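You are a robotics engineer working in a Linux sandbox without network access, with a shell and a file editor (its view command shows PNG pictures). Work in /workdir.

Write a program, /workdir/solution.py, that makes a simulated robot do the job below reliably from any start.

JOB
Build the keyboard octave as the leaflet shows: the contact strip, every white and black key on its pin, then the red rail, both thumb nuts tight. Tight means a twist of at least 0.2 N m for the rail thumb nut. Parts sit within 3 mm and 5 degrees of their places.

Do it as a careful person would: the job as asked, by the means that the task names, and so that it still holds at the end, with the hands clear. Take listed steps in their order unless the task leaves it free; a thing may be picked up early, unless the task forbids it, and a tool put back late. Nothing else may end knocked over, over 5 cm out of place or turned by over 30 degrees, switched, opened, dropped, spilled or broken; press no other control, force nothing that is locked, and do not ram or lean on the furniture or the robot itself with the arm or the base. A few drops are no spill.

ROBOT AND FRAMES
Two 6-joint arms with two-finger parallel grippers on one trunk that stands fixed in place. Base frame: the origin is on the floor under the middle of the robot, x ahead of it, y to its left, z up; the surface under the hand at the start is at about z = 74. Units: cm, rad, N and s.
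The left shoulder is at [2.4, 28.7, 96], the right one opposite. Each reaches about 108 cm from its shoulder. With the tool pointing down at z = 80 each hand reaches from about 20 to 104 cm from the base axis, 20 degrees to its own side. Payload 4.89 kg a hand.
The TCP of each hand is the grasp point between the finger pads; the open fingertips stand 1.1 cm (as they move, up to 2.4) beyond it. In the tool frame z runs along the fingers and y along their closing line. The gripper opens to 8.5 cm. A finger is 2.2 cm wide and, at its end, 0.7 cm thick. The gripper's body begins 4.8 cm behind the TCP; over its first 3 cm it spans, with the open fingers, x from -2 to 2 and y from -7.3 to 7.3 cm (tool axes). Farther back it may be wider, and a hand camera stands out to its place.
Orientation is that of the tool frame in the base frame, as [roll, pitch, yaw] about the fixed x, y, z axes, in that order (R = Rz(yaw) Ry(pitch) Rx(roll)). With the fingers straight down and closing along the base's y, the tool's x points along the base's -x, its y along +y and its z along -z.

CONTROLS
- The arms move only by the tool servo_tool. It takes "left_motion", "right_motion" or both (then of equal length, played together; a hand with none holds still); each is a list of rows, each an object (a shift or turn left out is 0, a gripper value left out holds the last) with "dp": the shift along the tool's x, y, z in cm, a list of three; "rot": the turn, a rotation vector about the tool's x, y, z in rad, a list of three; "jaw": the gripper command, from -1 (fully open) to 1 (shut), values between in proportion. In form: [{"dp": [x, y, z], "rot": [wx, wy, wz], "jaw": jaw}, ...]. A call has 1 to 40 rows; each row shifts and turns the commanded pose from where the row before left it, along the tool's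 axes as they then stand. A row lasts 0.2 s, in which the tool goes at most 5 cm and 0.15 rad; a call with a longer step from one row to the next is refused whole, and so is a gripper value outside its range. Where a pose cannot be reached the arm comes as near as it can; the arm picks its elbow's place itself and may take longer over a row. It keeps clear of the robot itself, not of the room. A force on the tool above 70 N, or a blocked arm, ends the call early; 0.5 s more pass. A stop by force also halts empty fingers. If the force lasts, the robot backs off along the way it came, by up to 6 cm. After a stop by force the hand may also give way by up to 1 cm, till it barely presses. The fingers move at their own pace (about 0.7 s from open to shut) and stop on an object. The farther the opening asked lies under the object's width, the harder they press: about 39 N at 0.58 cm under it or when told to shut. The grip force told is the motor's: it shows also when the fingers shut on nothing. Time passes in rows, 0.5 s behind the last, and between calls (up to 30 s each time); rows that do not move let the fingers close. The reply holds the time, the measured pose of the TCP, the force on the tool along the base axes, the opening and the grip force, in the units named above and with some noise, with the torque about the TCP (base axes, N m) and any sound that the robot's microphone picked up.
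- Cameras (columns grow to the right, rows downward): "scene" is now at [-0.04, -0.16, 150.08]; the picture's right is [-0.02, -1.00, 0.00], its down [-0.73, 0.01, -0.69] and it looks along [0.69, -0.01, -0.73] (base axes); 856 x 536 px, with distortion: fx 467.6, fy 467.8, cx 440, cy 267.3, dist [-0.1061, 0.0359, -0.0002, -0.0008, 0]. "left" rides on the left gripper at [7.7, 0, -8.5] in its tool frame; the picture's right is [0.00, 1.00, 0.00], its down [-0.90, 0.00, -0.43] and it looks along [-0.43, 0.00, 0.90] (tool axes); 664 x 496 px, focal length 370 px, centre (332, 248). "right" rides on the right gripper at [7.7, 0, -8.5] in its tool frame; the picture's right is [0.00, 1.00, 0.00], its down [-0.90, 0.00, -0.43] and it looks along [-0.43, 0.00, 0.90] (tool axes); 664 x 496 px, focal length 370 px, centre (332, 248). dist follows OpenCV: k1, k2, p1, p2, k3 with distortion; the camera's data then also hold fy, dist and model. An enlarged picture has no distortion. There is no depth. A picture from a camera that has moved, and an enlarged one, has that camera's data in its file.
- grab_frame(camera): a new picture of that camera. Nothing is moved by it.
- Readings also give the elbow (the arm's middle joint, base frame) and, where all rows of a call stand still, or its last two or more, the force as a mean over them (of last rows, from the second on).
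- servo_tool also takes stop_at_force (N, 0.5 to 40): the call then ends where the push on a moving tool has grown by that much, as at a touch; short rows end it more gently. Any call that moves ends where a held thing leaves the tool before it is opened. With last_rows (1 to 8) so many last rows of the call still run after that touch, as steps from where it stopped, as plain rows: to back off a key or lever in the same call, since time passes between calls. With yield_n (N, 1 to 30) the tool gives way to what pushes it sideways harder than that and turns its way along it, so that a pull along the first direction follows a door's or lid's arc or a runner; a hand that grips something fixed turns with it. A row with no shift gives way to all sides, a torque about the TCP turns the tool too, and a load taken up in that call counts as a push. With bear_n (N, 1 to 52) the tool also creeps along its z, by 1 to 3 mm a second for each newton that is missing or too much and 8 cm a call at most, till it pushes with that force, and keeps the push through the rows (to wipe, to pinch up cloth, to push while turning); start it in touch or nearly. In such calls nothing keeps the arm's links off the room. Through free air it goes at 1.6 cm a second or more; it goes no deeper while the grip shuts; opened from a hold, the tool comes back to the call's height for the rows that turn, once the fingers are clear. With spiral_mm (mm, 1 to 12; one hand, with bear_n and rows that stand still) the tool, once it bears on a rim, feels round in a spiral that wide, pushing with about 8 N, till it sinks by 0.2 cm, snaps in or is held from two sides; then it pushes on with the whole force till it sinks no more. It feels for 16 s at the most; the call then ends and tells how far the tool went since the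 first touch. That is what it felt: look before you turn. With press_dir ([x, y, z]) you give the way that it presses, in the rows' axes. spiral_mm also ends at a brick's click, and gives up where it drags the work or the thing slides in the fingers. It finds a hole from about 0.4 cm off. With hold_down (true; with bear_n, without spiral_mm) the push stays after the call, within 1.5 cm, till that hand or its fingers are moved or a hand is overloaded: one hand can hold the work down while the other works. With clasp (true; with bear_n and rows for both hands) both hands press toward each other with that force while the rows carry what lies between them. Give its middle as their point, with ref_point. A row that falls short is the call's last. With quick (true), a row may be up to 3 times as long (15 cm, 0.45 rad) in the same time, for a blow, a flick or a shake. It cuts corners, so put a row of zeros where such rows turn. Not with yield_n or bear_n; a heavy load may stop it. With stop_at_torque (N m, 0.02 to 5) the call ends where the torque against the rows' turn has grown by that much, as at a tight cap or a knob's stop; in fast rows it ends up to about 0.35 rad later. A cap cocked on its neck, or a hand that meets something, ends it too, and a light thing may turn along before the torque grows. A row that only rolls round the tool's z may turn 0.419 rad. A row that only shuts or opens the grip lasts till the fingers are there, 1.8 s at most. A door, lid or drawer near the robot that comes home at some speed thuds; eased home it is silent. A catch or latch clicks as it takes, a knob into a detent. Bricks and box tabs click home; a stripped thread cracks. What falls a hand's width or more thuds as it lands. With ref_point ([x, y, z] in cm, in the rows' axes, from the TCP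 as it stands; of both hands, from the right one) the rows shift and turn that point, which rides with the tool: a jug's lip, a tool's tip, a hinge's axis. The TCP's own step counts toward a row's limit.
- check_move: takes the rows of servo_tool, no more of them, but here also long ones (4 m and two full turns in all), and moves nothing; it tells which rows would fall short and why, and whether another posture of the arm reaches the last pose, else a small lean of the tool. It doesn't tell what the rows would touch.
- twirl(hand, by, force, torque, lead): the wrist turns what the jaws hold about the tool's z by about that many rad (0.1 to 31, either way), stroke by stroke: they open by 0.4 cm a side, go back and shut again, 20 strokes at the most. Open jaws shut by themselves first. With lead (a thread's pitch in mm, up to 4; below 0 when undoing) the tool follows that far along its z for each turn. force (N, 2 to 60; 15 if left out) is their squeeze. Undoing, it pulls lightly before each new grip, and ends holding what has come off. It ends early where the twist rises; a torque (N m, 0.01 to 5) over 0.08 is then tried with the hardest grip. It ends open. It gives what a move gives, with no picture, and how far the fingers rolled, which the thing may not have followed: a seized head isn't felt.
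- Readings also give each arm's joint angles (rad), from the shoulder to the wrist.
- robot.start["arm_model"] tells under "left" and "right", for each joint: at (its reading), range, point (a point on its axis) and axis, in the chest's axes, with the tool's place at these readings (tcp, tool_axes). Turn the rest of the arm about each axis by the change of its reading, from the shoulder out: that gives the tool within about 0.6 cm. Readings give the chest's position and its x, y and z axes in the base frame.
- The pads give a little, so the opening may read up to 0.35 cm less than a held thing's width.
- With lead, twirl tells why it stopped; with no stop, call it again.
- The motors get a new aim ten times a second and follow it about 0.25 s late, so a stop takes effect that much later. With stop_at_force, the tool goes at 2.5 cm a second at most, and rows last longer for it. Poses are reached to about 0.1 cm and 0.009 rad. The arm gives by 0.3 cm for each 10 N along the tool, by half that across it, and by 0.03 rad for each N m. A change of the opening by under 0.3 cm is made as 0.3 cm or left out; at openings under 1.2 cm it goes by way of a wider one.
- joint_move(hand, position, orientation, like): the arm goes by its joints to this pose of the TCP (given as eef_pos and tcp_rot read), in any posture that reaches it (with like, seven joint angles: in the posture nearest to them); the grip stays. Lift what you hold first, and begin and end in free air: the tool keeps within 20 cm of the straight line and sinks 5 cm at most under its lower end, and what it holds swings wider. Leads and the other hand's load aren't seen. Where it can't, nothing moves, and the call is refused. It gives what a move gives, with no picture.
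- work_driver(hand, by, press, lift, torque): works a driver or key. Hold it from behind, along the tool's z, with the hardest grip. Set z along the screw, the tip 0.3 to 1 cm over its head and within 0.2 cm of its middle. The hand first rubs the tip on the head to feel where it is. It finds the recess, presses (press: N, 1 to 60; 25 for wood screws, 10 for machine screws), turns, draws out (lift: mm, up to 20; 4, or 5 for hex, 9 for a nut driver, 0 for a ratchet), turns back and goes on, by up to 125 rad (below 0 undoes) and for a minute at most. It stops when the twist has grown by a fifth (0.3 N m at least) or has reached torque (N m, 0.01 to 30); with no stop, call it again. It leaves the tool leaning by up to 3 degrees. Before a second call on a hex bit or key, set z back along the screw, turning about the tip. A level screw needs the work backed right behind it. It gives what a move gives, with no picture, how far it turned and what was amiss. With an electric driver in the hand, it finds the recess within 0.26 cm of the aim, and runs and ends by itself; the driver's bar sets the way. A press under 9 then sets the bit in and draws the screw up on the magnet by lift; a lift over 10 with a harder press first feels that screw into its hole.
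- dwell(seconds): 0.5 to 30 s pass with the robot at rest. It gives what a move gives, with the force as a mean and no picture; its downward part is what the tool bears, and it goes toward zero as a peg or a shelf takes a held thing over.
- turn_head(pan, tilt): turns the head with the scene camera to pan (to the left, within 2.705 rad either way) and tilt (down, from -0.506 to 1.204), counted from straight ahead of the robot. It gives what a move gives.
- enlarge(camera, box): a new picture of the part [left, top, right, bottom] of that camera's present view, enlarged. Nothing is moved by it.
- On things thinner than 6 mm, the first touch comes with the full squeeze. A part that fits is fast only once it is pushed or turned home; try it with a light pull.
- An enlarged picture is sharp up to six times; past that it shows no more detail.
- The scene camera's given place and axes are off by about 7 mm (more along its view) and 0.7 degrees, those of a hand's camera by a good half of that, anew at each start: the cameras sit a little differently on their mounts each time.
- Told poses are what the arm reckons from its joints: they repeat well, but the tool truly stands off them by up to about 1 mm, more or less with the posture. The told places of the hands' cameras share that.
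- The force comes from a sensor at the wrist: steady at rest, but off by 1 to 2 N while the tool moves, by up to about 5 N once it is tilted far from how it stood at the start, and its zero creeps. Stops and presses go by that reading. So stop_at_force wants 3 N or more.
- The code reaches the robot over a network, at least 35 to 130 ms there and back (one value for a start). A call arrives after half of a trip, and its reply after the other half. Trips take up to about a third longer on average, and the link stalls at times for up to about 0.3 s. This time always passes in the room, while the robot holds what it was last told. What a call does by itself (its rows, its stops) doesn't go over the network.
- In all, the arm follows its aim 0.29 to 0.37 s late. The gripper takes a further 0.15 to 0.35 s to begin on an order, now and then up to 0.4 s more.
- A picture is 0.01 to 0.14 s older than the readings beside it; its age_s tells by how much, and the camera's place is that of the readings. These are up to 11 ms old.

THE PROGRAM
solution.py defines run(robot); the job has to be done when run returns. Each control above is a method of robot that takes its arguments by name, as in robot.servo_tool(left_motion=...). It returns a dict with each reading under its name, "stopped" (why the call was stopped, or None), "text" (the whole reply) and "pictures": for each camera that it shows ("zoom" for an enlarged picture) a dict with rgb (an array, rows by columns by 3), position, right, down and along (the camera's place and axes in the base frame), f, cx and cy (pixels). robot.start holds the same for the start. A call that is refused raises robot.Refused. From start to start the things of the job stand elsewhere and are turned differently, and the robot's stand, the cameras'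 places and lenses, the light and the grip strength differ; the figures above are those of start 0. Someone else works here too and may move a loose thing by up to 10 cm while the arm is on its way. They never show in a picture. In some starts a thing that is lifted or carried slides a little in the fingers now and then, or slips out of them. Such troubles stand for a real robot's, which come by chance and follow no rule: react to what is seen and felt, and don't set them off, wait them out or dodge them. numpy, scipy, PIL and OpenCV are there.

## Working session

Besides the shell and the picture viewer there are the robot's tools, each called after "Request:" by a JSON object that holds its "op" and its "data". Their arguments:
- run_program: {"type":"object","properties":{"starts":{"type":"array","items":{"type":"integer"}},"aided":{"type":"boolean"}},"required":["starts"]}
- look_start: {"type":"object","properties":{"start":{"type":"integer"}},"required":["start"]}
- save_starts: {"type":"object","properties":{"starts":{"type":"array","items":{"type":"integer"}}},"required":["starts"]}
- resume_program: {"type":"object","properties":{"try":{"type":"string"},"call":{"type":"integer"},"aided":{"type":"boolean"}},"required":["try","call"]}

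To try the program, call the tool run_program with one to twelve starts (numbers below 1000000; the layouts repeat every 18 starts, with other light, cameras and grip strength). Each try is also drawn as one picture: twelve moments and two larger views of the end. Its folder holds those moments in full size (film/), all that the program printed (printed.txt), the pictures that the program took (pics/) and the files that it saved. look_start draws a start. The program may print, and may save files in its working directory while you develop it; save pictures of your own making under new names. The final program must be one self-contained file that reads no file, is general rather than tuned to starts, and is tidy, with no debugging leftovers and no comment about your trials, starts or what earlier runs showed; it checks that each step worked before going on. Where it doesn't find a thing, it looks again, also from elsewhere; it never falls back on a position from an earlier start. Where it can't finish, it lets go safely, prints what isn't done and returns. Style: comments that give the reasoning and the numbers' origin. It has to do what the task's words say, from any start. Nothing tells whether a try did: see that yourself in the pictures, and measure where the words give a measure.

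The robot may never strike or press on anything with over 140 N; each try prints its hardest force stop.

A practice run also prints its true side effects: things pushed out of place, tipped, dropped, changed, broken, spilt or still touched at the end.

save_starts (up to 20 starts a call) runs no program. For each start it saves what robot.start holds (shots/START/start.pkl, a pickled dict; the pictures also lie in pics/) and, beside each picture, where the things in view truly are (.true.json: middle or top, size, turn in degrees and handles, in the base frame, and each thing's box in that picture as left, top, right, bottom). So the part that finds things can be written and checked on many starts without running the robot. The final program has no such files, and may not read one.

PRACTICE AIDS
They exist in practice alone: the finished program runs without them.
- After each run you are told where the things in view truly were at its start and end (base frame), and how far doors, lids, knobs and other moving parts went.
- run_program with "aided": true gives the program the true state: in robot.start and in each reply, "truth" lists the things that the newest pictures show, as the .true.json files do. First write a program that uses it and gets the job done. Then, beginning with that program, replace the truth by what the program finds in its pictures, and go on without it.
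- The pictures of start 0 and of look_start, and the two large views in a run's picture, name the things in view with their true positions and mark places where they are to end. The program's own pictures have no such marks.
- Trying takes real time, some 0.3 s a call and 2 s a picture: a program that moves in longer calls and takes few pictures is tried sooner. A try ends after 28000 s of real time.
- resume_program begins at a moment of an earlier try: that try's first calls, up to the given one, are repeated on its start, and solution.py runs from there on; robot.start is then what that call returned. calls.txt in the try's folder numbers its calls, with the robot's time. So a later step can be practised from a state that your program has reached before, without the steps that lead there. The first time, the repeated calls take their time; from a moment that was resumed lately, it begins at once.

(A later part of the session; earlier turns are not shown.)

```bash
cd /workdir; cat src/60_job.py
```

```text
# ----------------------------------------------------------------------------
# The job
# ----------------------------------------------------------------------------

TIGHT = 0.3         # N m; half as much again as asked, and under the 0.4 at which the pads ride off a nut
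PITCH = 0.1         # of the studs' thread
# Where to try next when a part lands on its pins: the camera is least sure along x.
NUDGES = ((0, 0), (0.15, 0), (-0.15, 0), (0, 0.08), (0, -0.08), (0.3, 0), (-0.3, 0))


class Job:
    def __init__(self, robot):
        self.robot = robot
        self.arms = [Arm(robot, "left"), Arm(robot, "right")]
        self.head = Body(None, np.eye(4))       # the head camera's mount
        self.bench = self.overview = None
        self.doubted = []                       # (family, pose) of parts to look at again
        self.grip = None                        # on the part that is being carried

    # ------------------------------------------------------------------ moving

    def park(self, arm):
        if norm(difference(arm.pose, arm.home)) > 1:
            self.go(arm, arm.home, None if arm.load else 0)

    def travel(self, arm, goal, opening=None):
        """Only one hand is over the bench, unless the other holds something out."""
        for other in self.arms:
            if other is not arm and not other.load:
                self.park(other)
        self.go(arm, goal, opening)

    def go(self, arm, goal, opening):
        """Up, across and down: as low as passes clear, so that what slips out does not fall far."""
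        obstacles = self.bench.obstacles() if self.bench else []
        obstacles += [body for other in self.arms if other is not arm
                      for body in other.bodies(other.pose, other.opening)]
        for back, top in itertools.product((0, 12), TABLE_Z + np.array([0, 9, 10.5, 12, 14, 17, 22, 28])):
            # Rising a little toward the robot keeps a stretched arm in reach.
            first, last = (rigid(max(top - pose[2, 3], 0) * np.array([-0.2, 0, 1])) @ pose for pose in (arm.pose, goal))
            way = [first, rigid((-back, 0, 0)) @ first, rigid((-back, 0, 0)) @ last, last]
            poses = [pose for a, b in zip(way, way[1:]) for pose in arm.path(a, b, 2, 0.15)]
            if all(clear(arm.bodies(pose, max(arm.opening, opening or 0)), obstacles, 1.1) for pose in poses):
                break
        else:
            raise Trouble(f"the {arm.name} arm finds no clear way")
        goals = [pose for pose in way if not np.allclose(pose, arm.pose)]
        arm.move(*goals, goal, opening=opening, step=3 if arm.load else 4.5)

    # ----------------------------------------------------------------- looking

    def head_view(self, area):
        """An enlarged head picture of an area of the table, with both hands out of the way."""
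        for arm in self.arms:
            self.park(arm)
        whole = View(self.robot.grab_frame(camera="scene")["pictures"]["scene"], self.head)
        pixels = whole.project(box(area[:2], area[2:], (TABLE_Z, TABLE_Z + 6))).clip(0, whole.size)
        reply = self.robot.enlarge(camera="scene", box=[int(n) for n in np.r_[pixels.min(0), pixels.max(0)]])
        self.overview = View(reply["pictures"]["zoom"], self.head, [hand_at(arm.pose, 0) for arm in self.arms])
        return self.overview

    def hand_view(self, arm, target, distance, yaw, asides=(0,), lean=0.0):
        """A hand picture of the target, from the first of these angles aside that has room."""
        obstacles = self.bench.obstacles()
        for aside in asides:
            for pose in arm.viewpoints(target, distance, yaw, aside, lean):
                if clear([hand_at(pose, 0)], obstacles, 1.5):
                    self.travel(arm, pose, 0)
                    return arm.look()
        return None

    def find_bench(self):
        """Find the mat and the chassis, and true up all three cameras on the chassis."""
        within_reach, top = (45, 115, -62, 62), TABLE_Z + BOARD_THICKNESS
        for pan, tilt in ((0, 0.76), (0.35, 0.85), (-0.35, 0.85), (0, 0.6)):
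            self.robot.turn_head(pan=pan, tilt=tilt)
            try:
                view = self.head_view(within_reach)
                x, y = find_mat(view, within_reach, top)
                chassis = find_chassis(view, (x - 17, x + 17, y - 39, y + 39), top + PLATE_THICKNESS)
                self.bench = Bench(chassis, Body(MAT, rigid((x, y, top), (0, 0, heading(chassis.pose)))))
                seen = chassis.pose
                for arm in self.arms:
                    angles = ((0, 0.35, 0), (0, -0.35, 0), (-1.1 * arm.side, 0, 0), (0.5 * arm.side, 0, 0.4))
                    views = [self.hand_view(arm, seen[:3, 3], 29, yaw, [aside], lean) for yaw, aside, lean in angles]
                    calibrate([view for view in views if view], chassis)
            except Trouble as trouble:
                print("Looking again:", trouble)
                continue
            # What the head saw moves with the chassis.
            correction, mat = chassis.pose @ inv(seen), self.bench.mat
            self.head.pose = inv(view.told) @ correction @ view.pose
            mat.pose = correction @ mat.pose
            snap([view], mat, level_motions(mat.pose, 1, 1, 0.03), [chassis], blueness)
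            return
        raise Trouble("the chassis was not found")

    def nearest_arm(self, point):
        return min(self.arms, key=lambda arm: norm(point - arm.shoulder))

    def inspect(self, family, spot):
        """Look at a spot from both sides, and put the part that lies there on the map."""
        bench, arm, views, seen = self.bench, self.nearest_arm(spot[:3, 3]), [], []
        radial = arm.radial(spot[:3, 3])
        yaw = radial if family is NUTS else radial + wrap(2 * (heading(spot) - radial)) / 2
        for side in (arm.side, -arm.side):
            x, y, z = target = spot[:3, 3]
            view = self.hand_view(arm, target, 21 + 0.7 * family.shapes[0].radius, yaw, side * np.array([0.42, 0.25, 0.1]))
            found = [pose for _, pose in (proposals(view, family, (x - 15, x + 15, y - 15, y + 15), z) if view else [])
                     if norm(pose[:3, 3] - target) < 6 and not bench.explains(view, pose[:3, 3], bench.loose)]
            if not found:
                return []
            spot = min(found, key=lambda pose: norm(pose[:3, 3] - target))
            views.append(view), seen.append(spot)
        turn = heading(seen[0]) + wrap(2 * (heading(seen[1]) - heading(seen[0]))) / 4
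        axis = rigid((seen[0][:3, 3] + seen[1][:3, 3]) / 2, (0, 0, turn))
        shapes = [shape for shape in family.shapes if any(seat.shape is shape for seat in bench.open_seats(family))]
        others = [thing for thing in bench.things() if thing.gap(Body(shapes[0], axis)) < 4]
        part = identify(views, family, shapes, axis, others)
        if part and all(norm(part.middle - thing.middle) > 1 for thing in bench.things()):
            bench.lay(part)
            bench.loose.append(part)
        return views

    def sweep(self):
        """Hand pictures from straight above that cover the whole bench."""
        x, y, z = self.bench.mat.pose[:3, 3]
        targets = [np.array([x + ahead, y + aside, z]) for aside in (36, 12, -12, -36) for ahead in (-14, 11)]
        views = [self.hand_view(self.nearest_arm(target), target, 38, 0) for target in targets]
        return [view for view in views if view]

    def survey(self, family):
        """Search until the family is complete: where a part was last, then with the head, then with the hands."""
        bench, spots, close_views = self.bench, [], []
        while self.doubted:
            self.inspect(*self.doubted.pop())
        for look in (lambda: [self.head_view(bench.area())], list, self.sweep, list, list):
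            if bench.missing(family) <= 0:
                break
            for view, kind in itertools.product(look(), STEPS):
                if bench.missing(kind) > 0:
                    spots += [(answer, kind, pose, view)
                              for answer, pose in proposals(view, kind, bench.area(), TABLE_Z + 2.3)]
            chosen = []
            for _, kind, pose, view in sorted(spots, key=lambda spot: -spot[0]):
                rivals = [other[:3, 3] for same, other in chosen if same is kind]
                if (len(rivals) < bench.missing(kind) and all(norm(pose[:3, 3] - other) > 2 for other in rivals)
                        and not bench.explains(view, pose[:3, 3], bench.assembly() + bench.loose)):
                    chosen.append((kind, pose))
            for kind, pose in sorted(chosen, key=lambda spot: spot[1][1, 3]):
                close_views += self.inspect(kind, pose)
                spots = [spot for spot in spots if spot[1] is not kind or norm(spot[2][:3, 3] - pose[:3, 3]) > 2]
        if len(close_views) > 20:       # enough of them show the board's edge, which keys lie close to
            snap(close_views, bench.mat, level_motions(bench.mat.pose, 0.9, 0.9, 0.015), bench.loose, blueness)
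            fit(close_views, {bench.mat: looseness(bench.mat.pose, 0.3, 0.01, 0.005, 1e-4)}, bench.loose, (2, 2))

    # ---------------------------------------------------------------- handling

    def doubt(self, part):
        if part in self.bench.loose:
            self.bench.loose.remove(part)
        self.doubted.append((part.family, rigid((*part.middle[:2], TABLE_Z + 2.3), (0, 0, heading(part.pose)))))

    def take(self, pick):
        """Make sure that the part is still where it was, and grip it."""
        arm, part, face = pick.arm, pick.part, rot_x(pick.grip.quarter * np.pi / 2)
        self.travel(arm, backed_off(pick.pose, APPROACH), pick.opening)
        others = self.bench.things(part) + [hand_at(other.pose, other.opening) for other in self.arms if other.load]
        view, expected = arm.look(), part.middle
        snap([view], part, level_motions(face, 1.5, 0.5, 0.04), others)
        fit([view], {part: looseness(face, 0.5, 0.01, 0.05, 0.003)}, others, (4, 3, 2, 2))
        pose = pick.pose
        try:
            if evidence([view], part, others)[1] < 0.55 or norm(part.middle - expected) > 0.8:
                raise Trouble(f"a {part.family.name} is not where it was")
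            arm.feel(backed_off(pose, 2.5), pose, force=5, step=0.4)
            if norm(arm.pose[:3, 3] - pose[:3, 3]) > 0.3:
                raise Trouble(f"something is in the way of a {part.family.name}")
            arm.set_jaws(0)
            if not -0.4 < arm.opening - pick.grip.width < 0.25:     # the pads give by up to 0.35
                raise Trouble(f"the fingers missed a {part.family.name}")
        except Trouble:
            if part in self.bench.loose:
                self.doubt(part)
            raise
        if part in self.bench.loose:
            self.bench.loose.remove(part)
        arm.load, arm.held, self.grip = part, inv(pick.grip.pose), pick.grip

    def pick_up(self, pick):
        self.take(pick)
        pick.arm.move(raised(pick.arm.pose, 3), step=1, rest=0)

    def let_go(self, arm, play):
        arm.load = None
        arm.set_jaws(self.grip.width + 2 * play)

    def put_down(self, arm):
        """Lay the held part on a free spot of the mat."""
        part = arm.load
        spot = put_down_plan(self.bench, self.overview, self.arms, arm, part, self.grip)
        if spot is None:
            raise Trouble(f"there is no room to lay a {part.family.name} down")
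        self.travel(arm, raised(spot, 3) @ inv(arm.held))
        self.measure_load(arm)
        arm.feel(raised(spot, 1.5) @ inv(arm.held), raised(spot, -0.2) @ inv(arm.held), force=4, step=0.2)
        self.let_go(arm, 0.5)
        self.doubt(part)
        arm.move(backed_off(arm.pose, APPROACH), step=1.5, rest=0)

    def turn_over(self, first, second, pose):
        """Pass a key from one hand to the other, which holds it a quarter turn nearer upright."""
        giver = first.arm
        self.pick_up(first)
        self.travel(giver, pose @ inv(giver.held))
        self.measure_load(giver)
        self.take(second)
        giver.load = None
        giver.set_jaws(first.grip.width + 1.2)
        giver.move(backed_off(giver.pose, APPROACH + 2), step=1.5, rest=0)
        self.put_down(second.arm)

    def prepare(self, parts):
        """None of these parts can go straight in: turn one upright, or lay it somewhere handier."""
        view = self.head_view(self.bench.area())
        for part in parts:
            plan = part.quarter and handover_plan(self.bench, view, self.arms, part)
            if plan:
                return self.turn_over(*plan)
            obstacles = self.bench.obstacles(part)
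            for pick in itertools.islice((pick for pick in picks(self.arms, part, 0.6) if pick.clear_of(obstacles)), 20):
                if put_down_plan(self.bench, view, self.arms, pick.arm, part, pick.grip) is not None:
                    self.pick_up(pick)
                    return self.put_down(pick.arm)
        for part in parts:
            self.doubt(part)
        raise Trouble("no part can be gripped as it lies")

    # -------------------------------------------------------------- assembling

    def measure_load(self, arm):
        """See how the part sits in the fingers. The pads fix it across, but it may slide or tip between them."""
        view, part, others = arm.look(), arm.load, self.bench.assembly()
        kept, slid = Body(part.shape, part.pose), Body(part.shape, part.pose)
        across, upright = abs(arm.held[1, :3]) > 0.7, abs(part.pose[2, :3]) > 0.7
        motions = box(np.linspace(-1.2, 1.2, 13), np.linspace(-0.9, 0.9, 13), np.linspace(-0.25, 0.25, 21))
        snap([view], slid, np.c_[motions[:, :2] @ arm.held[[0, 2], :3], motions[:, 2:] * arm.held[1, :3]], others)
        fit([view], {slid: np.r_[np.where(across, 0.1, 0.5), np.where(across, 0.1, 0.01)]}, others)
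        fit([view], {kept: np.r_[np.where(upright, 0.01, 0.2), np.where(across, 0.002, 0.01)]}, others)
        # One picture tells height less well than the grip did, so it has to show a slide plainly.
        best = slid if evidence([view], slid, others)[0] > 1.15 * evidence([view], kept, others)[0] + 10 else kept
        if evidence([view], best, others)[1] < 0.5:
            raise Trouble(f"the {part.family.name} in the hand does not look right")
        part.pose = best.pose
        arm.held = inv(arm.pose) @ part.pose
        return view

    def insert(self, arm, seat, place):
        """Lower the held part onto its pins, until it is down or the fingers have no more room."""
        bench, chassis = self.bench, self.bench.chassis

        def tool(height, nudge=(0, 0)):
            return chassis.pose @ rigid((*nudge, height)) @ place @ inv(arm.held)

        def align():
            """One picture shows both the part and the chassis, so most of the camera's error cancels."""
            view = self.measure_load(arm)
            fit([view], {chassis: looseness(chassis.pose, 0.2, 0.005, 0.005, 1e-4)}, [arm.load, *bench.assembly()[1:]])
            lowest = release_height(bench, seat, tool(0), self.grip.width)
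            if lowest is None or not arm.reaches(tool(0), spare=0.3):
                raise Trouble(f"the {seat.name} has slid too far in the fingers")
            return lowest

        self.travel(arm, tool(seat.entry + 2))
        align()
        for nudge in NUDGES:
            arm.move(tool(seat.entry + 0.5, nudge), step=1)
            lowest = align()
            arm.feel(tool(seat.entry + 0.3, nudge), tool(lowest, nudge), force=5, step=0.13)
            # A part that lands on a pin may tip in the fingers instead of stopping the arm.
            self.measure_load(arm)
            underside = seat.shape.corners * (1, 1, 0)
            if carry(inv(chassis.pose @ place) @ arm.load.pose, underside)[:, 2].max() < seat.drop + 0.25:
                return tool(0)
            arm.move(raised(arm.pose, 1), step=1, rest=0)
        raise Trouble(f"the {seat.name} does not go onto its pins")

    def press_home(self, arm, seat, tool):
        """Touch the part's top with shut fingers: that pushes it down and tells whether it is down."""
        arm.move(raised(tool, seat.family.depth + 2), step=1.5, rest=0)
        arm.set_jaws(0)
        touched = arm.feel(raised(tool, seat.family.depth - 0.6), force=5, step=0.2)
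        height = hand_at(arm.pose, 0).gap(self.bench.in_seat(seat))
        arm.move(raised(arm.pose, 3), step=1.5, rest=0)
        return touched and -0.3 < height < (0.6 if seat.family is STRIPS else 0.2)

    def twist(self, arm, axis):
        """The torque on the hand about a vertical axis, in N m."""
        reply = arm.note(self.robot.dwell(seconds=0.5))
        lever = (arm.pose[:3, 3] - axis) / 100
        return reply[arm.name + "_ft_torque"][2] + np.cross(lever, reply[arm.name + "_force"])[2]

    def screw_down(self, seat):
        """Run the nut down in strokes with a light grip, then tighten it slowly with a firm one."""
        arm, grip, start, end, turn = stroke_plan(self.bench, self.arms, seat)
        nut, middle = self.bench.in_seat(seat), (start + end) / 2

        def tool(angle):
            """The hand at a heading about the stud; it sinks with the thread as it turns."""
            return raised(nut.pose, PITCH * (angle - end) / (2 * np.pi)) @ rot_z(angle) @ grip.pose

        def swing(goal, **options):
            now = middle + wrap(heading(inv(nut.pose) @ arm.pose @ inv(grip.pose)) - middle)
            return arm.play([tool(a) for a in np.linspace(now, goal, int(abs(goal - now) / turn) + 2)[1:]], **options)

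        def tighten():
            """The twist is what the wrist bears, less what it reads with the fingers open."""
            idle = self.twist(arm, nut.middle)
            arm.set_jaws(0)
            for angle in np.arange(start, max(start - 1.2, end), -0.08)[1:]:
                swing(angle)
                loaded = self.twist(arm, nut.middle)
                if loaded - idle > TIGHT:
                    break
            arm.set_jaws(NUT_OPENING)
            return loaded - self.twist(arm, nut.middle)

        self.travel(arm, raised(tool(start), 3.5), NUT_OPENING)
        arm.feel(tool(start), force=5, step=0.4)
        # The nut has 6.3 turns to go; fingers that roll round it lose a few more.
        for _ in range(int(11 * 2 * np.pi / (start - end))):
            arm.set_jaws(grip.width - 0.2)
            resisted = swing(end, stop_at_torque=0.12)
            arm.set_jaws(NUT_OPENING)
            swing(start)
            if resisted:
                twist = tighten()
                if twist > TIGHT - 0.05 and self.press_home(arm, seat, arm.pose):
                    print(f"The {seat.name} is tight at {twist:.2f} N m.")
                    return self.bench.tight.append(seat)
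                self.travel(arm, raised(tool(start), 3.5), NUT_OPENING)
                arm.feel(tool(start), force=5, step=0.4)
        raise Trouble(f"the {seat.name} does not get tight")

    def fit_one(self, family):
        """Bring one part of the family into its seat, or one step nearer to it."""
        bench = self.bench
        if bench.missing(family) > 0:
            self.survey(family)
        parts = sorted((part for part in bench.loose if part.family is family),
                       key=lambda part: norm(part.middle - bench.chassis.middle))
        if not parts:
            raise Trouble(f"no {family.name} is to be seen")
        plan = next(filter(None, (direct_plan(bench, self.arms, part) for part in parts)), None)
        if plan is None:
            return self.prepare(parts)
        pick, seat, place = plan
        arm = pick.arm
        self.pick_up(pick)
        tool = self.insert(arm, seat, place)
        self.let_go(arm, RELEASE)
        if family is NUTS:
            arm.move(raised(arm.pose, 3), step=1.5, rest=0)
        elif not self.press_home(arm, seat, tool):
            self.doubt(pick.part)
            raise Trouble(f"the {seat.name} did not go down")
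        bench.filled.append(seat)

    def recover(self):
        """Get both hands empty and clear of the work."""
        for arm in self.arms:
            arm.note(self.robot.dwell(seconds=0.5))
            if arm.load and arm.opening < self.grip.width - 0.5:
                self.doubt(arm.load)
                arm.load = None
            if not arm.load and 0.5 < arm.opening < FULL_OPEN - 1:
                arm.set_jaws(arm.opening + 0.6)
            if arm.pose[2, 3] < TABLE_Z + 13:
                arm.move(raised(arm.pose, 3), step=1, rest=0)
        for arm in self.arms:
            if arm.load:
                self.put_down(arm)

    def next_step(self):
        """What is to be done next in the leaflet's order, or None."""
        if self.bench is None:
            return self.find_bench
        for seat in SEATS:
            if seat not in self.bench.filled:
                return lambda: self.fit_one(seat.family)
            if seat.family is NUTS and seat not in self.bench.tight:
                return lambda: self.screw_down(seat)
        return None

    def build(self):
        setbacks, shaken = 0, False
        for _ in range(4 * len(SEATS)):
            try:
                if shaken:
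                    self.recover()
                shaken, step = False, self.next_step()
                if step is None:
                    return
                step()
            except Trouble as trouble:
                print("Trying again:", trouble)
                setbacks, shaken = setbacks + 1, True
                if setbacks > 6:
                    return


def run(robot):
    job = Job(robot)
    job.build()
    for arm in job.arms:
        job.park(arm)
    undone = [seat.name for seat in SEATS if not job.bench or seat not in job.bench.filled]
    print("Not done: " + ", ".join(undone) if undone else "The octave is built and both nuts are tight.")
```

```bash
cd /workdir; cat dev/h_fit.py dev/tail.py dev/lib.py dev/rp.py dev/ed.py dev/build.py
```

```text
exec(open('/workdir/dev/lib.py').read())
H=pickle.load(open('/workdir/dev/held.pkl','rb')); RR={n:Run(n) for n in('014_start0','014_start5')}
DEG=np.array([1,1,1,57.3,57.3,57.3])
def setup(h):
    R=RR[h['run']]; v=R.view(h['n']); tool=R.pose(h['n'],R.cam[h['n']])[0]; seat=SEATS[h['seat']]
    part=Body(seat.shape,tool@inv(h['grip'])); ch=Body(built_shape(tuple(SEATS[i] for i in h['filled'])),R.state(22)['chassis'])
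    return R,v,tool,seat,part,ch
def rel(ch,seat,part):
    P=inv(ch.pose)@part.pose; S=seat.pose
    if (P[:3,0]@S[:3,0])<0: S=S@rot_z(np.pi)
    return np.r_[P[:3,3]-S[:3,3],rotvec(P@inv(S))]
if __name__=='__main__':
  ims=[]; cnt={}
  for h in H:
    cnt[h['run'],h['att']]=cnt.get((h['run'],h['att']),0)+1
    if not eval(sys.argv[1],dict(h,c=cnt[h['run'],h['att']],down=h['z']<SEATS[h['seat']].pose[2,3]+1.1)): continue
    R,v,tool,seat,part,ch=setup(h); nom=part.pose; c0=ch.pose
    g=box(np.linspace(-.4,.4,9),np.linspace(-.2,.2,9),np.linspace(-.3,.3,5))
    snap([v],part,np.c_[g,0*g],[ch]); fit([v],{part:[.3,.15,.3,.002,.03,.008]},[ch],(4,3,2,2,1.5))
    snap([v],ch,np.c_[g,0*g],[part]); fit([v],{ch:[.3,.3,.3,.003,.003,.008]},[part],(4,3,2,2,1.5))
    print(h['run'][-1],h['n'],R.cam[h['n']][0],seat.name[:11].ljust(11),'hand',(difference(nom,part.pose)*DEG).round(2),'%.2f'%evidence([v],part,[ch])[1],'ch',(difference(c0,ch.pose)*DEG).round(2),'%.2f'%evidence([v],ch,[part])[1],'REL',(rel(ch,seat,part)*DEG).round(2))
    ims.append(draw(v,[part,ch],1.,text=str(h['n'])))
  mont(ims[::max(1,len(ims)//6)][:6],3,'/workdir/pics/m.png')


# ============================ DEV TAIL ============================
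import pickle as _pk, time as _time, os as _os
np.set_printoptions(precision=2,suppress=True,linewidth=150)
_LOG=open('trace.txt','w'); _ST={'n':0,'clock':0,'truth':{}}
def _t(*a): print('[%d %.0f]'%(_ST['n'],_ST['clock']),*a,file=_LOG,flush=True)
class _Proxy:
    def __init__(s,r): s._r=r; s.start=r.start; s.Refused=r.Refused; s.calls=[]
    def __getattr__(s,name):
        f=getattr(s._r,name)
        def g(**k):
            _ST['n']+=1
            try: r=f(**k)
            except Exception as e: _t('REFUSED',name,e); raise
            _ST['clock']=r.get('clock',_ST['clock'])
            s.calls.append((_ST['n'],name,k,{a:b for a,b in r.items() if a not in('pictures','truth')}))
            if r.get('truth'): _ST['truth']=r['truth']
            if r.get('stopped'):
                h='left' if 'left_motion' in k else 'right'
                _t('   stopped',r['stopped'],r[h+'_eef_pos'],r[h+'_force'])
            if 'heard' in r.get('text','') or 'sound' in r.get('text',''): _t('   SOUND',[l for l in r['text'].splitlines() if 'heard' in l or 'sound' in l])
            return r
        return g
_vi=View.__init__
def _vinit(s,p,m,h=()): _vi(s,p,m,h); s.rgb=p['rgb']; s.n=_ST['n']; _ST['view']=s
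View.__init__=_vinit
def _draw(v,bodies,name,others=(),scale=1.5):
    im=cv2.resize((255*(v.rgb/255.)**.75).astype(np.uint8),None,fx=scale,fy=scale,interpolation=cv2.INTER_CUBIC)
    for l in outlines([v],bodies,others):
        off,w=l.offsets(2); ok=(w>0)&(abs(off)<1.2)
        for uv,col in ((l.pixels[ok],(0,255,0)),(l.pixels[~ok],(255,0,0))):
            for u in uv:
                if abs(u).max()<5000: cv2.circle(im,tuple((((u+.5)*scale-.5)*16).astype(int)),13,col,-1,cv2.LINE_AA,4)
    cv2.imwrite('o%03d_%s.jpg'%(v.n,name),im[...,::-1])
def _gd(pick):
    g=pick.grip.pose; t=carry(g,[0,0,tip_reach(pick.grip.width)])
    return '%s x%.1f z%.2f lean%.2f fl%d sl%.2f pl%.2f w%.2f'%(pick.arm.name[0],t[0],t[2],np.arcsin(g[0,2]),g[0,0]>0,pick.slant,pick.play,pick.grip.width)
def _pd(p): return '%s%s %s h%.0f r%.0f p%.0f'%(p.family.name,p.family.shapes.index(p.shape),p.middle,np.degrees(heading(p.pose)),np.degrees(p.roll),np.degrees(np.arcsin(p.pose[2,0])))
def _wrap(name,before=None,after=None):
    f=getattr(Job,name)
    def g(s,*a,**k):
        c=before(s,*a,**k) if before else None; r=None
        try:
            r=f(s,*a,**k); return r
        except Trouble as e:
            _t('  !',name,e); raise
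        finally:
            if after:
                try: after(s,c,r,*a,**k)
                except Exception as e: _t('trace failed',name,repr(e))
    setattr(Job,name,g)
def _near(p):
    T=_ST['truth'] or []
    if not len(T): return ''
    t=min(T,key=lambda t:norm(np.array(t['centre'])-p.middle)); return 'true %s %s yaw%s tilt%s'%(t['name'][:12],t['centre'],t['yaw'],t['tilt'])
def _a_bench(s,c,r):
    _t('bench',s.bench.chassis.pose[:3,3],'%.3f'%heading(s.bench.chassis.pose),s.bench.mat.pose[:3,3],[difference(np.eye(4),a.mount.pose)*[1,1,1,57,57,57] for a in s.arms]); _draw(s.overview,[s.bench.chassis,s.bench.mat],'bench',scale=1)
_wrap('find_bench',None,_a_bench)
def _a_insp(s,c,r,fam,spot):
    new=[p for p in s.bench.loose if p not in c]
    _t('inspect',fam.name,spot[:2,3],'->',[(_pd(p),_near(p)) for p in new])
    for p in new: _draw(r[1],[p],'insp')
_wrap('inspect',lambda s,*a:list(s.bench.loose),_a_insp)
_wrap('survey',lambda s,f:_t('survey',f.name),lambda s,c,r,f:_t(' missing',[s.bench.missing(k) for k in STEPS],'mat',s.bench.mat.pose[:3,3]))
_wrap('sweep',lambda s:_t('SWEEP'))
def _b_take(s,pick): _t('take',_pd(pick.part),_gd(pick)); return pick.part.pose
def _a_take(s,c,r,pick):
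    _t('  took: refit',difference(c,pick.part.pose)*[1,1,1,57,57,57],'open %.2f'%pick.arm.opening,'off',difference(pick.pose,pick.arm.pose)*[1,1,1,57,57,57],_near(pick.part)); _draw(_ST['view'],[pick.part],'take')
_wrap('take',_b_take,_a_take)
def _a_ml(s,c,r,arm):
    v=_ST['view']; _t('  load',difference(inv(s.grip.pose),arm.held)*[1,1,1,57,57,57],'ev',np.round(evidence([v],arm.load,s.bench.assembly()),2),'in chassis',carry(inv(s.bench.chassis.pose),arm.load.pose[:3,3]),'ch',s.bench.chassis.pose[:2,3],'open %.2f'%arm.opening); _draw(v,[arm.load,s.bench.chassis],'load',s.bench.assembly()[1:])
_wrap('measure_load',None,_a_ml)
_wrap('insert',lambda s,arm,seat,place:_t('insert',seat.name,place[:3,3]))
_wrap('press_home',None,lambda s,c,r,arm,seat,tool:_t('  pressed',r,'height %.2f'%hand_at(raised(arm.pose,-3),0).gap(s.bench.in_seat(seat))))
_wrap('put_down',lambda s,arm:_t('put_down',arm.name))
_wrap('turn_over',lambda s,a,b,p:_t('turn_over',_gd(a),'|',_gd(b),p[:3,3]))
_wrap('recover',lambda s:_t('recover'))
_wrap('screw_down',lambda s,seat:_t('screw',seat.name))
_wrap('twist',None,lambda s,c,r,arm,axis:_t('  twist %.3f'%r,'open %.2f'%arm.opening,arm.reply[arm.name+'_force']))
_wrap('go')
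_ns=Job.next_step
def _next(s):
    if s.bench is not None:
        enc=lambda b:(b.pose,)+((STEPS.index(b.family),b.family.shapes.index(b.shape)) if isinstance(b,Part) else ())
        _pk.dump(dict(head=s.head.pose,mounts=[a.mount.pose for a in s.arms],chassis=s.bench.chassis.pose,mat=s.bench.mat.pose,loose=[enc(p) for p in s.bench.loose],
            filled=[SEATS.index(x) for x in s.bench.filled],tight=[SEATS.index(x) for x in s.bench.tight],doubted=[(STEPS.index(f),p) for f,p in s.doubted],model=s.robot.start['arm_model']),open('state%03d.pkl'%_ST['n'],'wb'))
        _t('state saved; filled',len(s.bench.filled))
    return _ns(s)
Job.next_step=_next
RESUME=None
_ji=Job.__init__
def _jinit(s,robot):
    if RESUME:
        d=_pk.loads(RESUME[1]); _ST['n']=RESUME[0]; robot.start=dict(robot.start); robot.start['arm_model']=d['model']
    _ji(s,robot)
    if RESUME:
        s.head.pose=d['head']
        for a,m in zip(s.arms,d['mounts']): a.mount.pose=m
        s.bench=B=Bench(Body(CHASSIS,d['chassis']),Body(MAT,d['mat']))
        B.loose=[Part(STEPS[f].shapes[k],p,STEPS[f]) for p,f,k in d['loose']]; B.filled=[SEATS[i] for i in d['filled']]; B.tight=[SEATS[i] for i in d['tight']]
        s.doubted=[(STEPS[f],p) for f,p in d['doubted']]
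Job.__init__=_jinit
_run=run
def run(robot):
    P=_Proxy(robot)
    try: _run(P)
    finally:
        _t('END'); _pk.dump(P.calls,open('calls.pkl','wb'))
import sys,glob,time
sys.path.insert(0,'/workdir/dev')
for f in sorted(glob.glob('/workdir/src/[1-9]*.py')): exec(compile(open(f).read(),f,'exec'))
from data import *
from mont import mont
np.set_printoptions(precision=3,suppress=True,linewidth=150)
def mkview(e,mount=None):
    hands=[hand_at(e['pose'],e['opening'],False)] if e.get('pose') is not None else []
    v=View(e['pic'],mount or Body(None,np.eye(4)),hands); v.rgb=e['pic']['rgb']; return v
def draw(v,bodies,scale=1.0,others=(),crop=None,hand=False,text=None):
    rgb=getattr(v,'rgb',None)
    if rgb is None: rgb=np.clip(np.exp(v.image)-25,0,255)
    im=cv2.resize((255*(rgb/255.)**.75).astype(np.uint8),None,fx=scale,fy=scale,interpolation=cv2.INTER_CUBIC)
    def dots(uv,col):
        for u in uv:
            if abs(u).max()<5000: cv2.circle(im,tuple((((u+.5)*scale-.5)*16).astype(int)),13,col,-1,cv2.LINE_AA,4)
    for l in outlines([v],bodies,others):
        off,w=l.offsets(2); ok=(w>0)&(abs(off)<1.2)
        dots(l.pixels[ok],(0,255,0)); dots(l.pixels[~ok],(255,0,0))
    if hand:
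        for h in v.hands: dots(v.project(carry(h.pose,h.shape.points)),(255,255,0))
    if crop is not None:
        c=((v.project(bodies[0].middle)+.5)*scale).astype(int); im=np.pad(im,((crop,crop),(crop,crop),(0,0)))
        c=np.clip(c,0,np.array(im.shape[1::-1])-2*crop); im=im[c[1]:c[1]+2*crop,c[0]:c[0]+2*crop].copy()
    if text: cv2.putText(im,text,(4,16),0,.5,(255,255,0),1,cv2.LINE_AA)
    return im
def chassis_true(L):
    t=[t for t in L[0]['truth'] if 'strip' in t['name']][0]['centre']
    return np.array([t[0]-4,t[1]-25.5,75.65])
exec(open('/workdir/dev/rp.py').read())
# replay helpers: views of a run by call number
import json,os
class Run:
    def __init__(s,name):
        s.d=d=name if '/' in name else '/workdir/runs/'+name
        s.calls=pickle.load(open(d+'/calls.pkl','rb'))
        files=[f for f in sorted(glob.glob(d+'/pics/*.png'),key=lambda f:int(os.path.basename(f).split('_')[0])) if not os.path.basename(f).startswith('000')]
        shots=[c for c in s.calls if c[1] in('grab_frame','enlarge')]
        files=files[-len(shots):]
        s.file={c[0]:f for c,f in zip(shots,files)}; s.cam={c[0]:c[2]['camera'] for c in shots}
    def state(s,n=None):
        fs=sorted(glob.glob(s.d+'/state*.pkl'),key=lambda f:int(f.split('state')[-1][:-4])); fs=[f for f in fs if n is None or int(f.split('state')[-1][:-4])<=n] or fs[:1]
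        return pickle.load(open(fs[-1],'rb'))
    def bench(s,n=None):
        d=s.state(n); B=Bench(Body(CHASSIS,d['chassis']),Body(MAT,d['mat']))
        B.loose=[Part(STEPS[f].shapes[k],p,STEPS[f]) for p,f,k in d['loose']]; B.filled=[SEATS[i] for i in d['filled']]
        return B
    def reading(s,n): return [c[3] for c in s.calls if c[0]<=n and 'left_eef_pos' in c[3]][-1]
    def pose(s,n,h):
        r=s.reading(n); return rigid(r[h+'_eef_pos'],Rotation.from_euler('xyz',r[h+'_tcp_rot']).as_rotvec()),r[h+'_grip_width']
    def view(s,n,mount=None):
        f=s.file[n]; p=json.load(open(f[:-4]+'.json')); p['rgb']=cv2.imread(f)[...,::-1].copy(); h=s.cam[n]
        if mount is None:
            d=s.state(n); mount=Body(None,d['head'] if h=='scene' else d['mounts'][h=='right'])
        hands=[hand_at(*s.pose(n,a)) for a in('left','right')] if h=='scene' else [hand_at(s.pose(n,h)[0],s.pose(n,h)[1]+.05,False)]
        v=View(p,mount,hands); v.rgb=p['rgb']; return v
def sub(p,a,b):
    p='/workdir/src/'+p; s=open(p).read(); assert s.count(a)==1,(p,a,s.count(a)); open(p,'w').write(s.replace(a,b))
def between(p,a,b,new):
    p='/workdir/src/'+p; s=open(p).read(); assert s.count(a)==1,(p,a,s.count(a)); i=s.index(a); j=s.index(b,i) if b else len(s); open(p,'w').write(s[:i]+new+s[j:])
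import sys,glob,re
s=''
for f in sorted(glob.glob('/workdir/src/[0-9]*.py')):
    t=open(f).read().strip('\n')
    s+=t+('\n\n' if '00_' in f else '\n\n\n')
s=s.rstrip('\n')+'\n'
if len(sys.argv)>1:
    s+=open('/workdir/dev/tail.py').read()
    for a in sys.argv[2:]:
        if a.endswith('.pkl'): s+='RESUME=(%d,%r)\n'%(int(re.search(r'state(\d+)',a).group(1)),open(a,'rb').read())
        else: s+=open(a).read()
open('/workdir/solution.py','w').write(s); compile(s,'solution.py','exec'); print(len(s.splitlines()),'lines')
```

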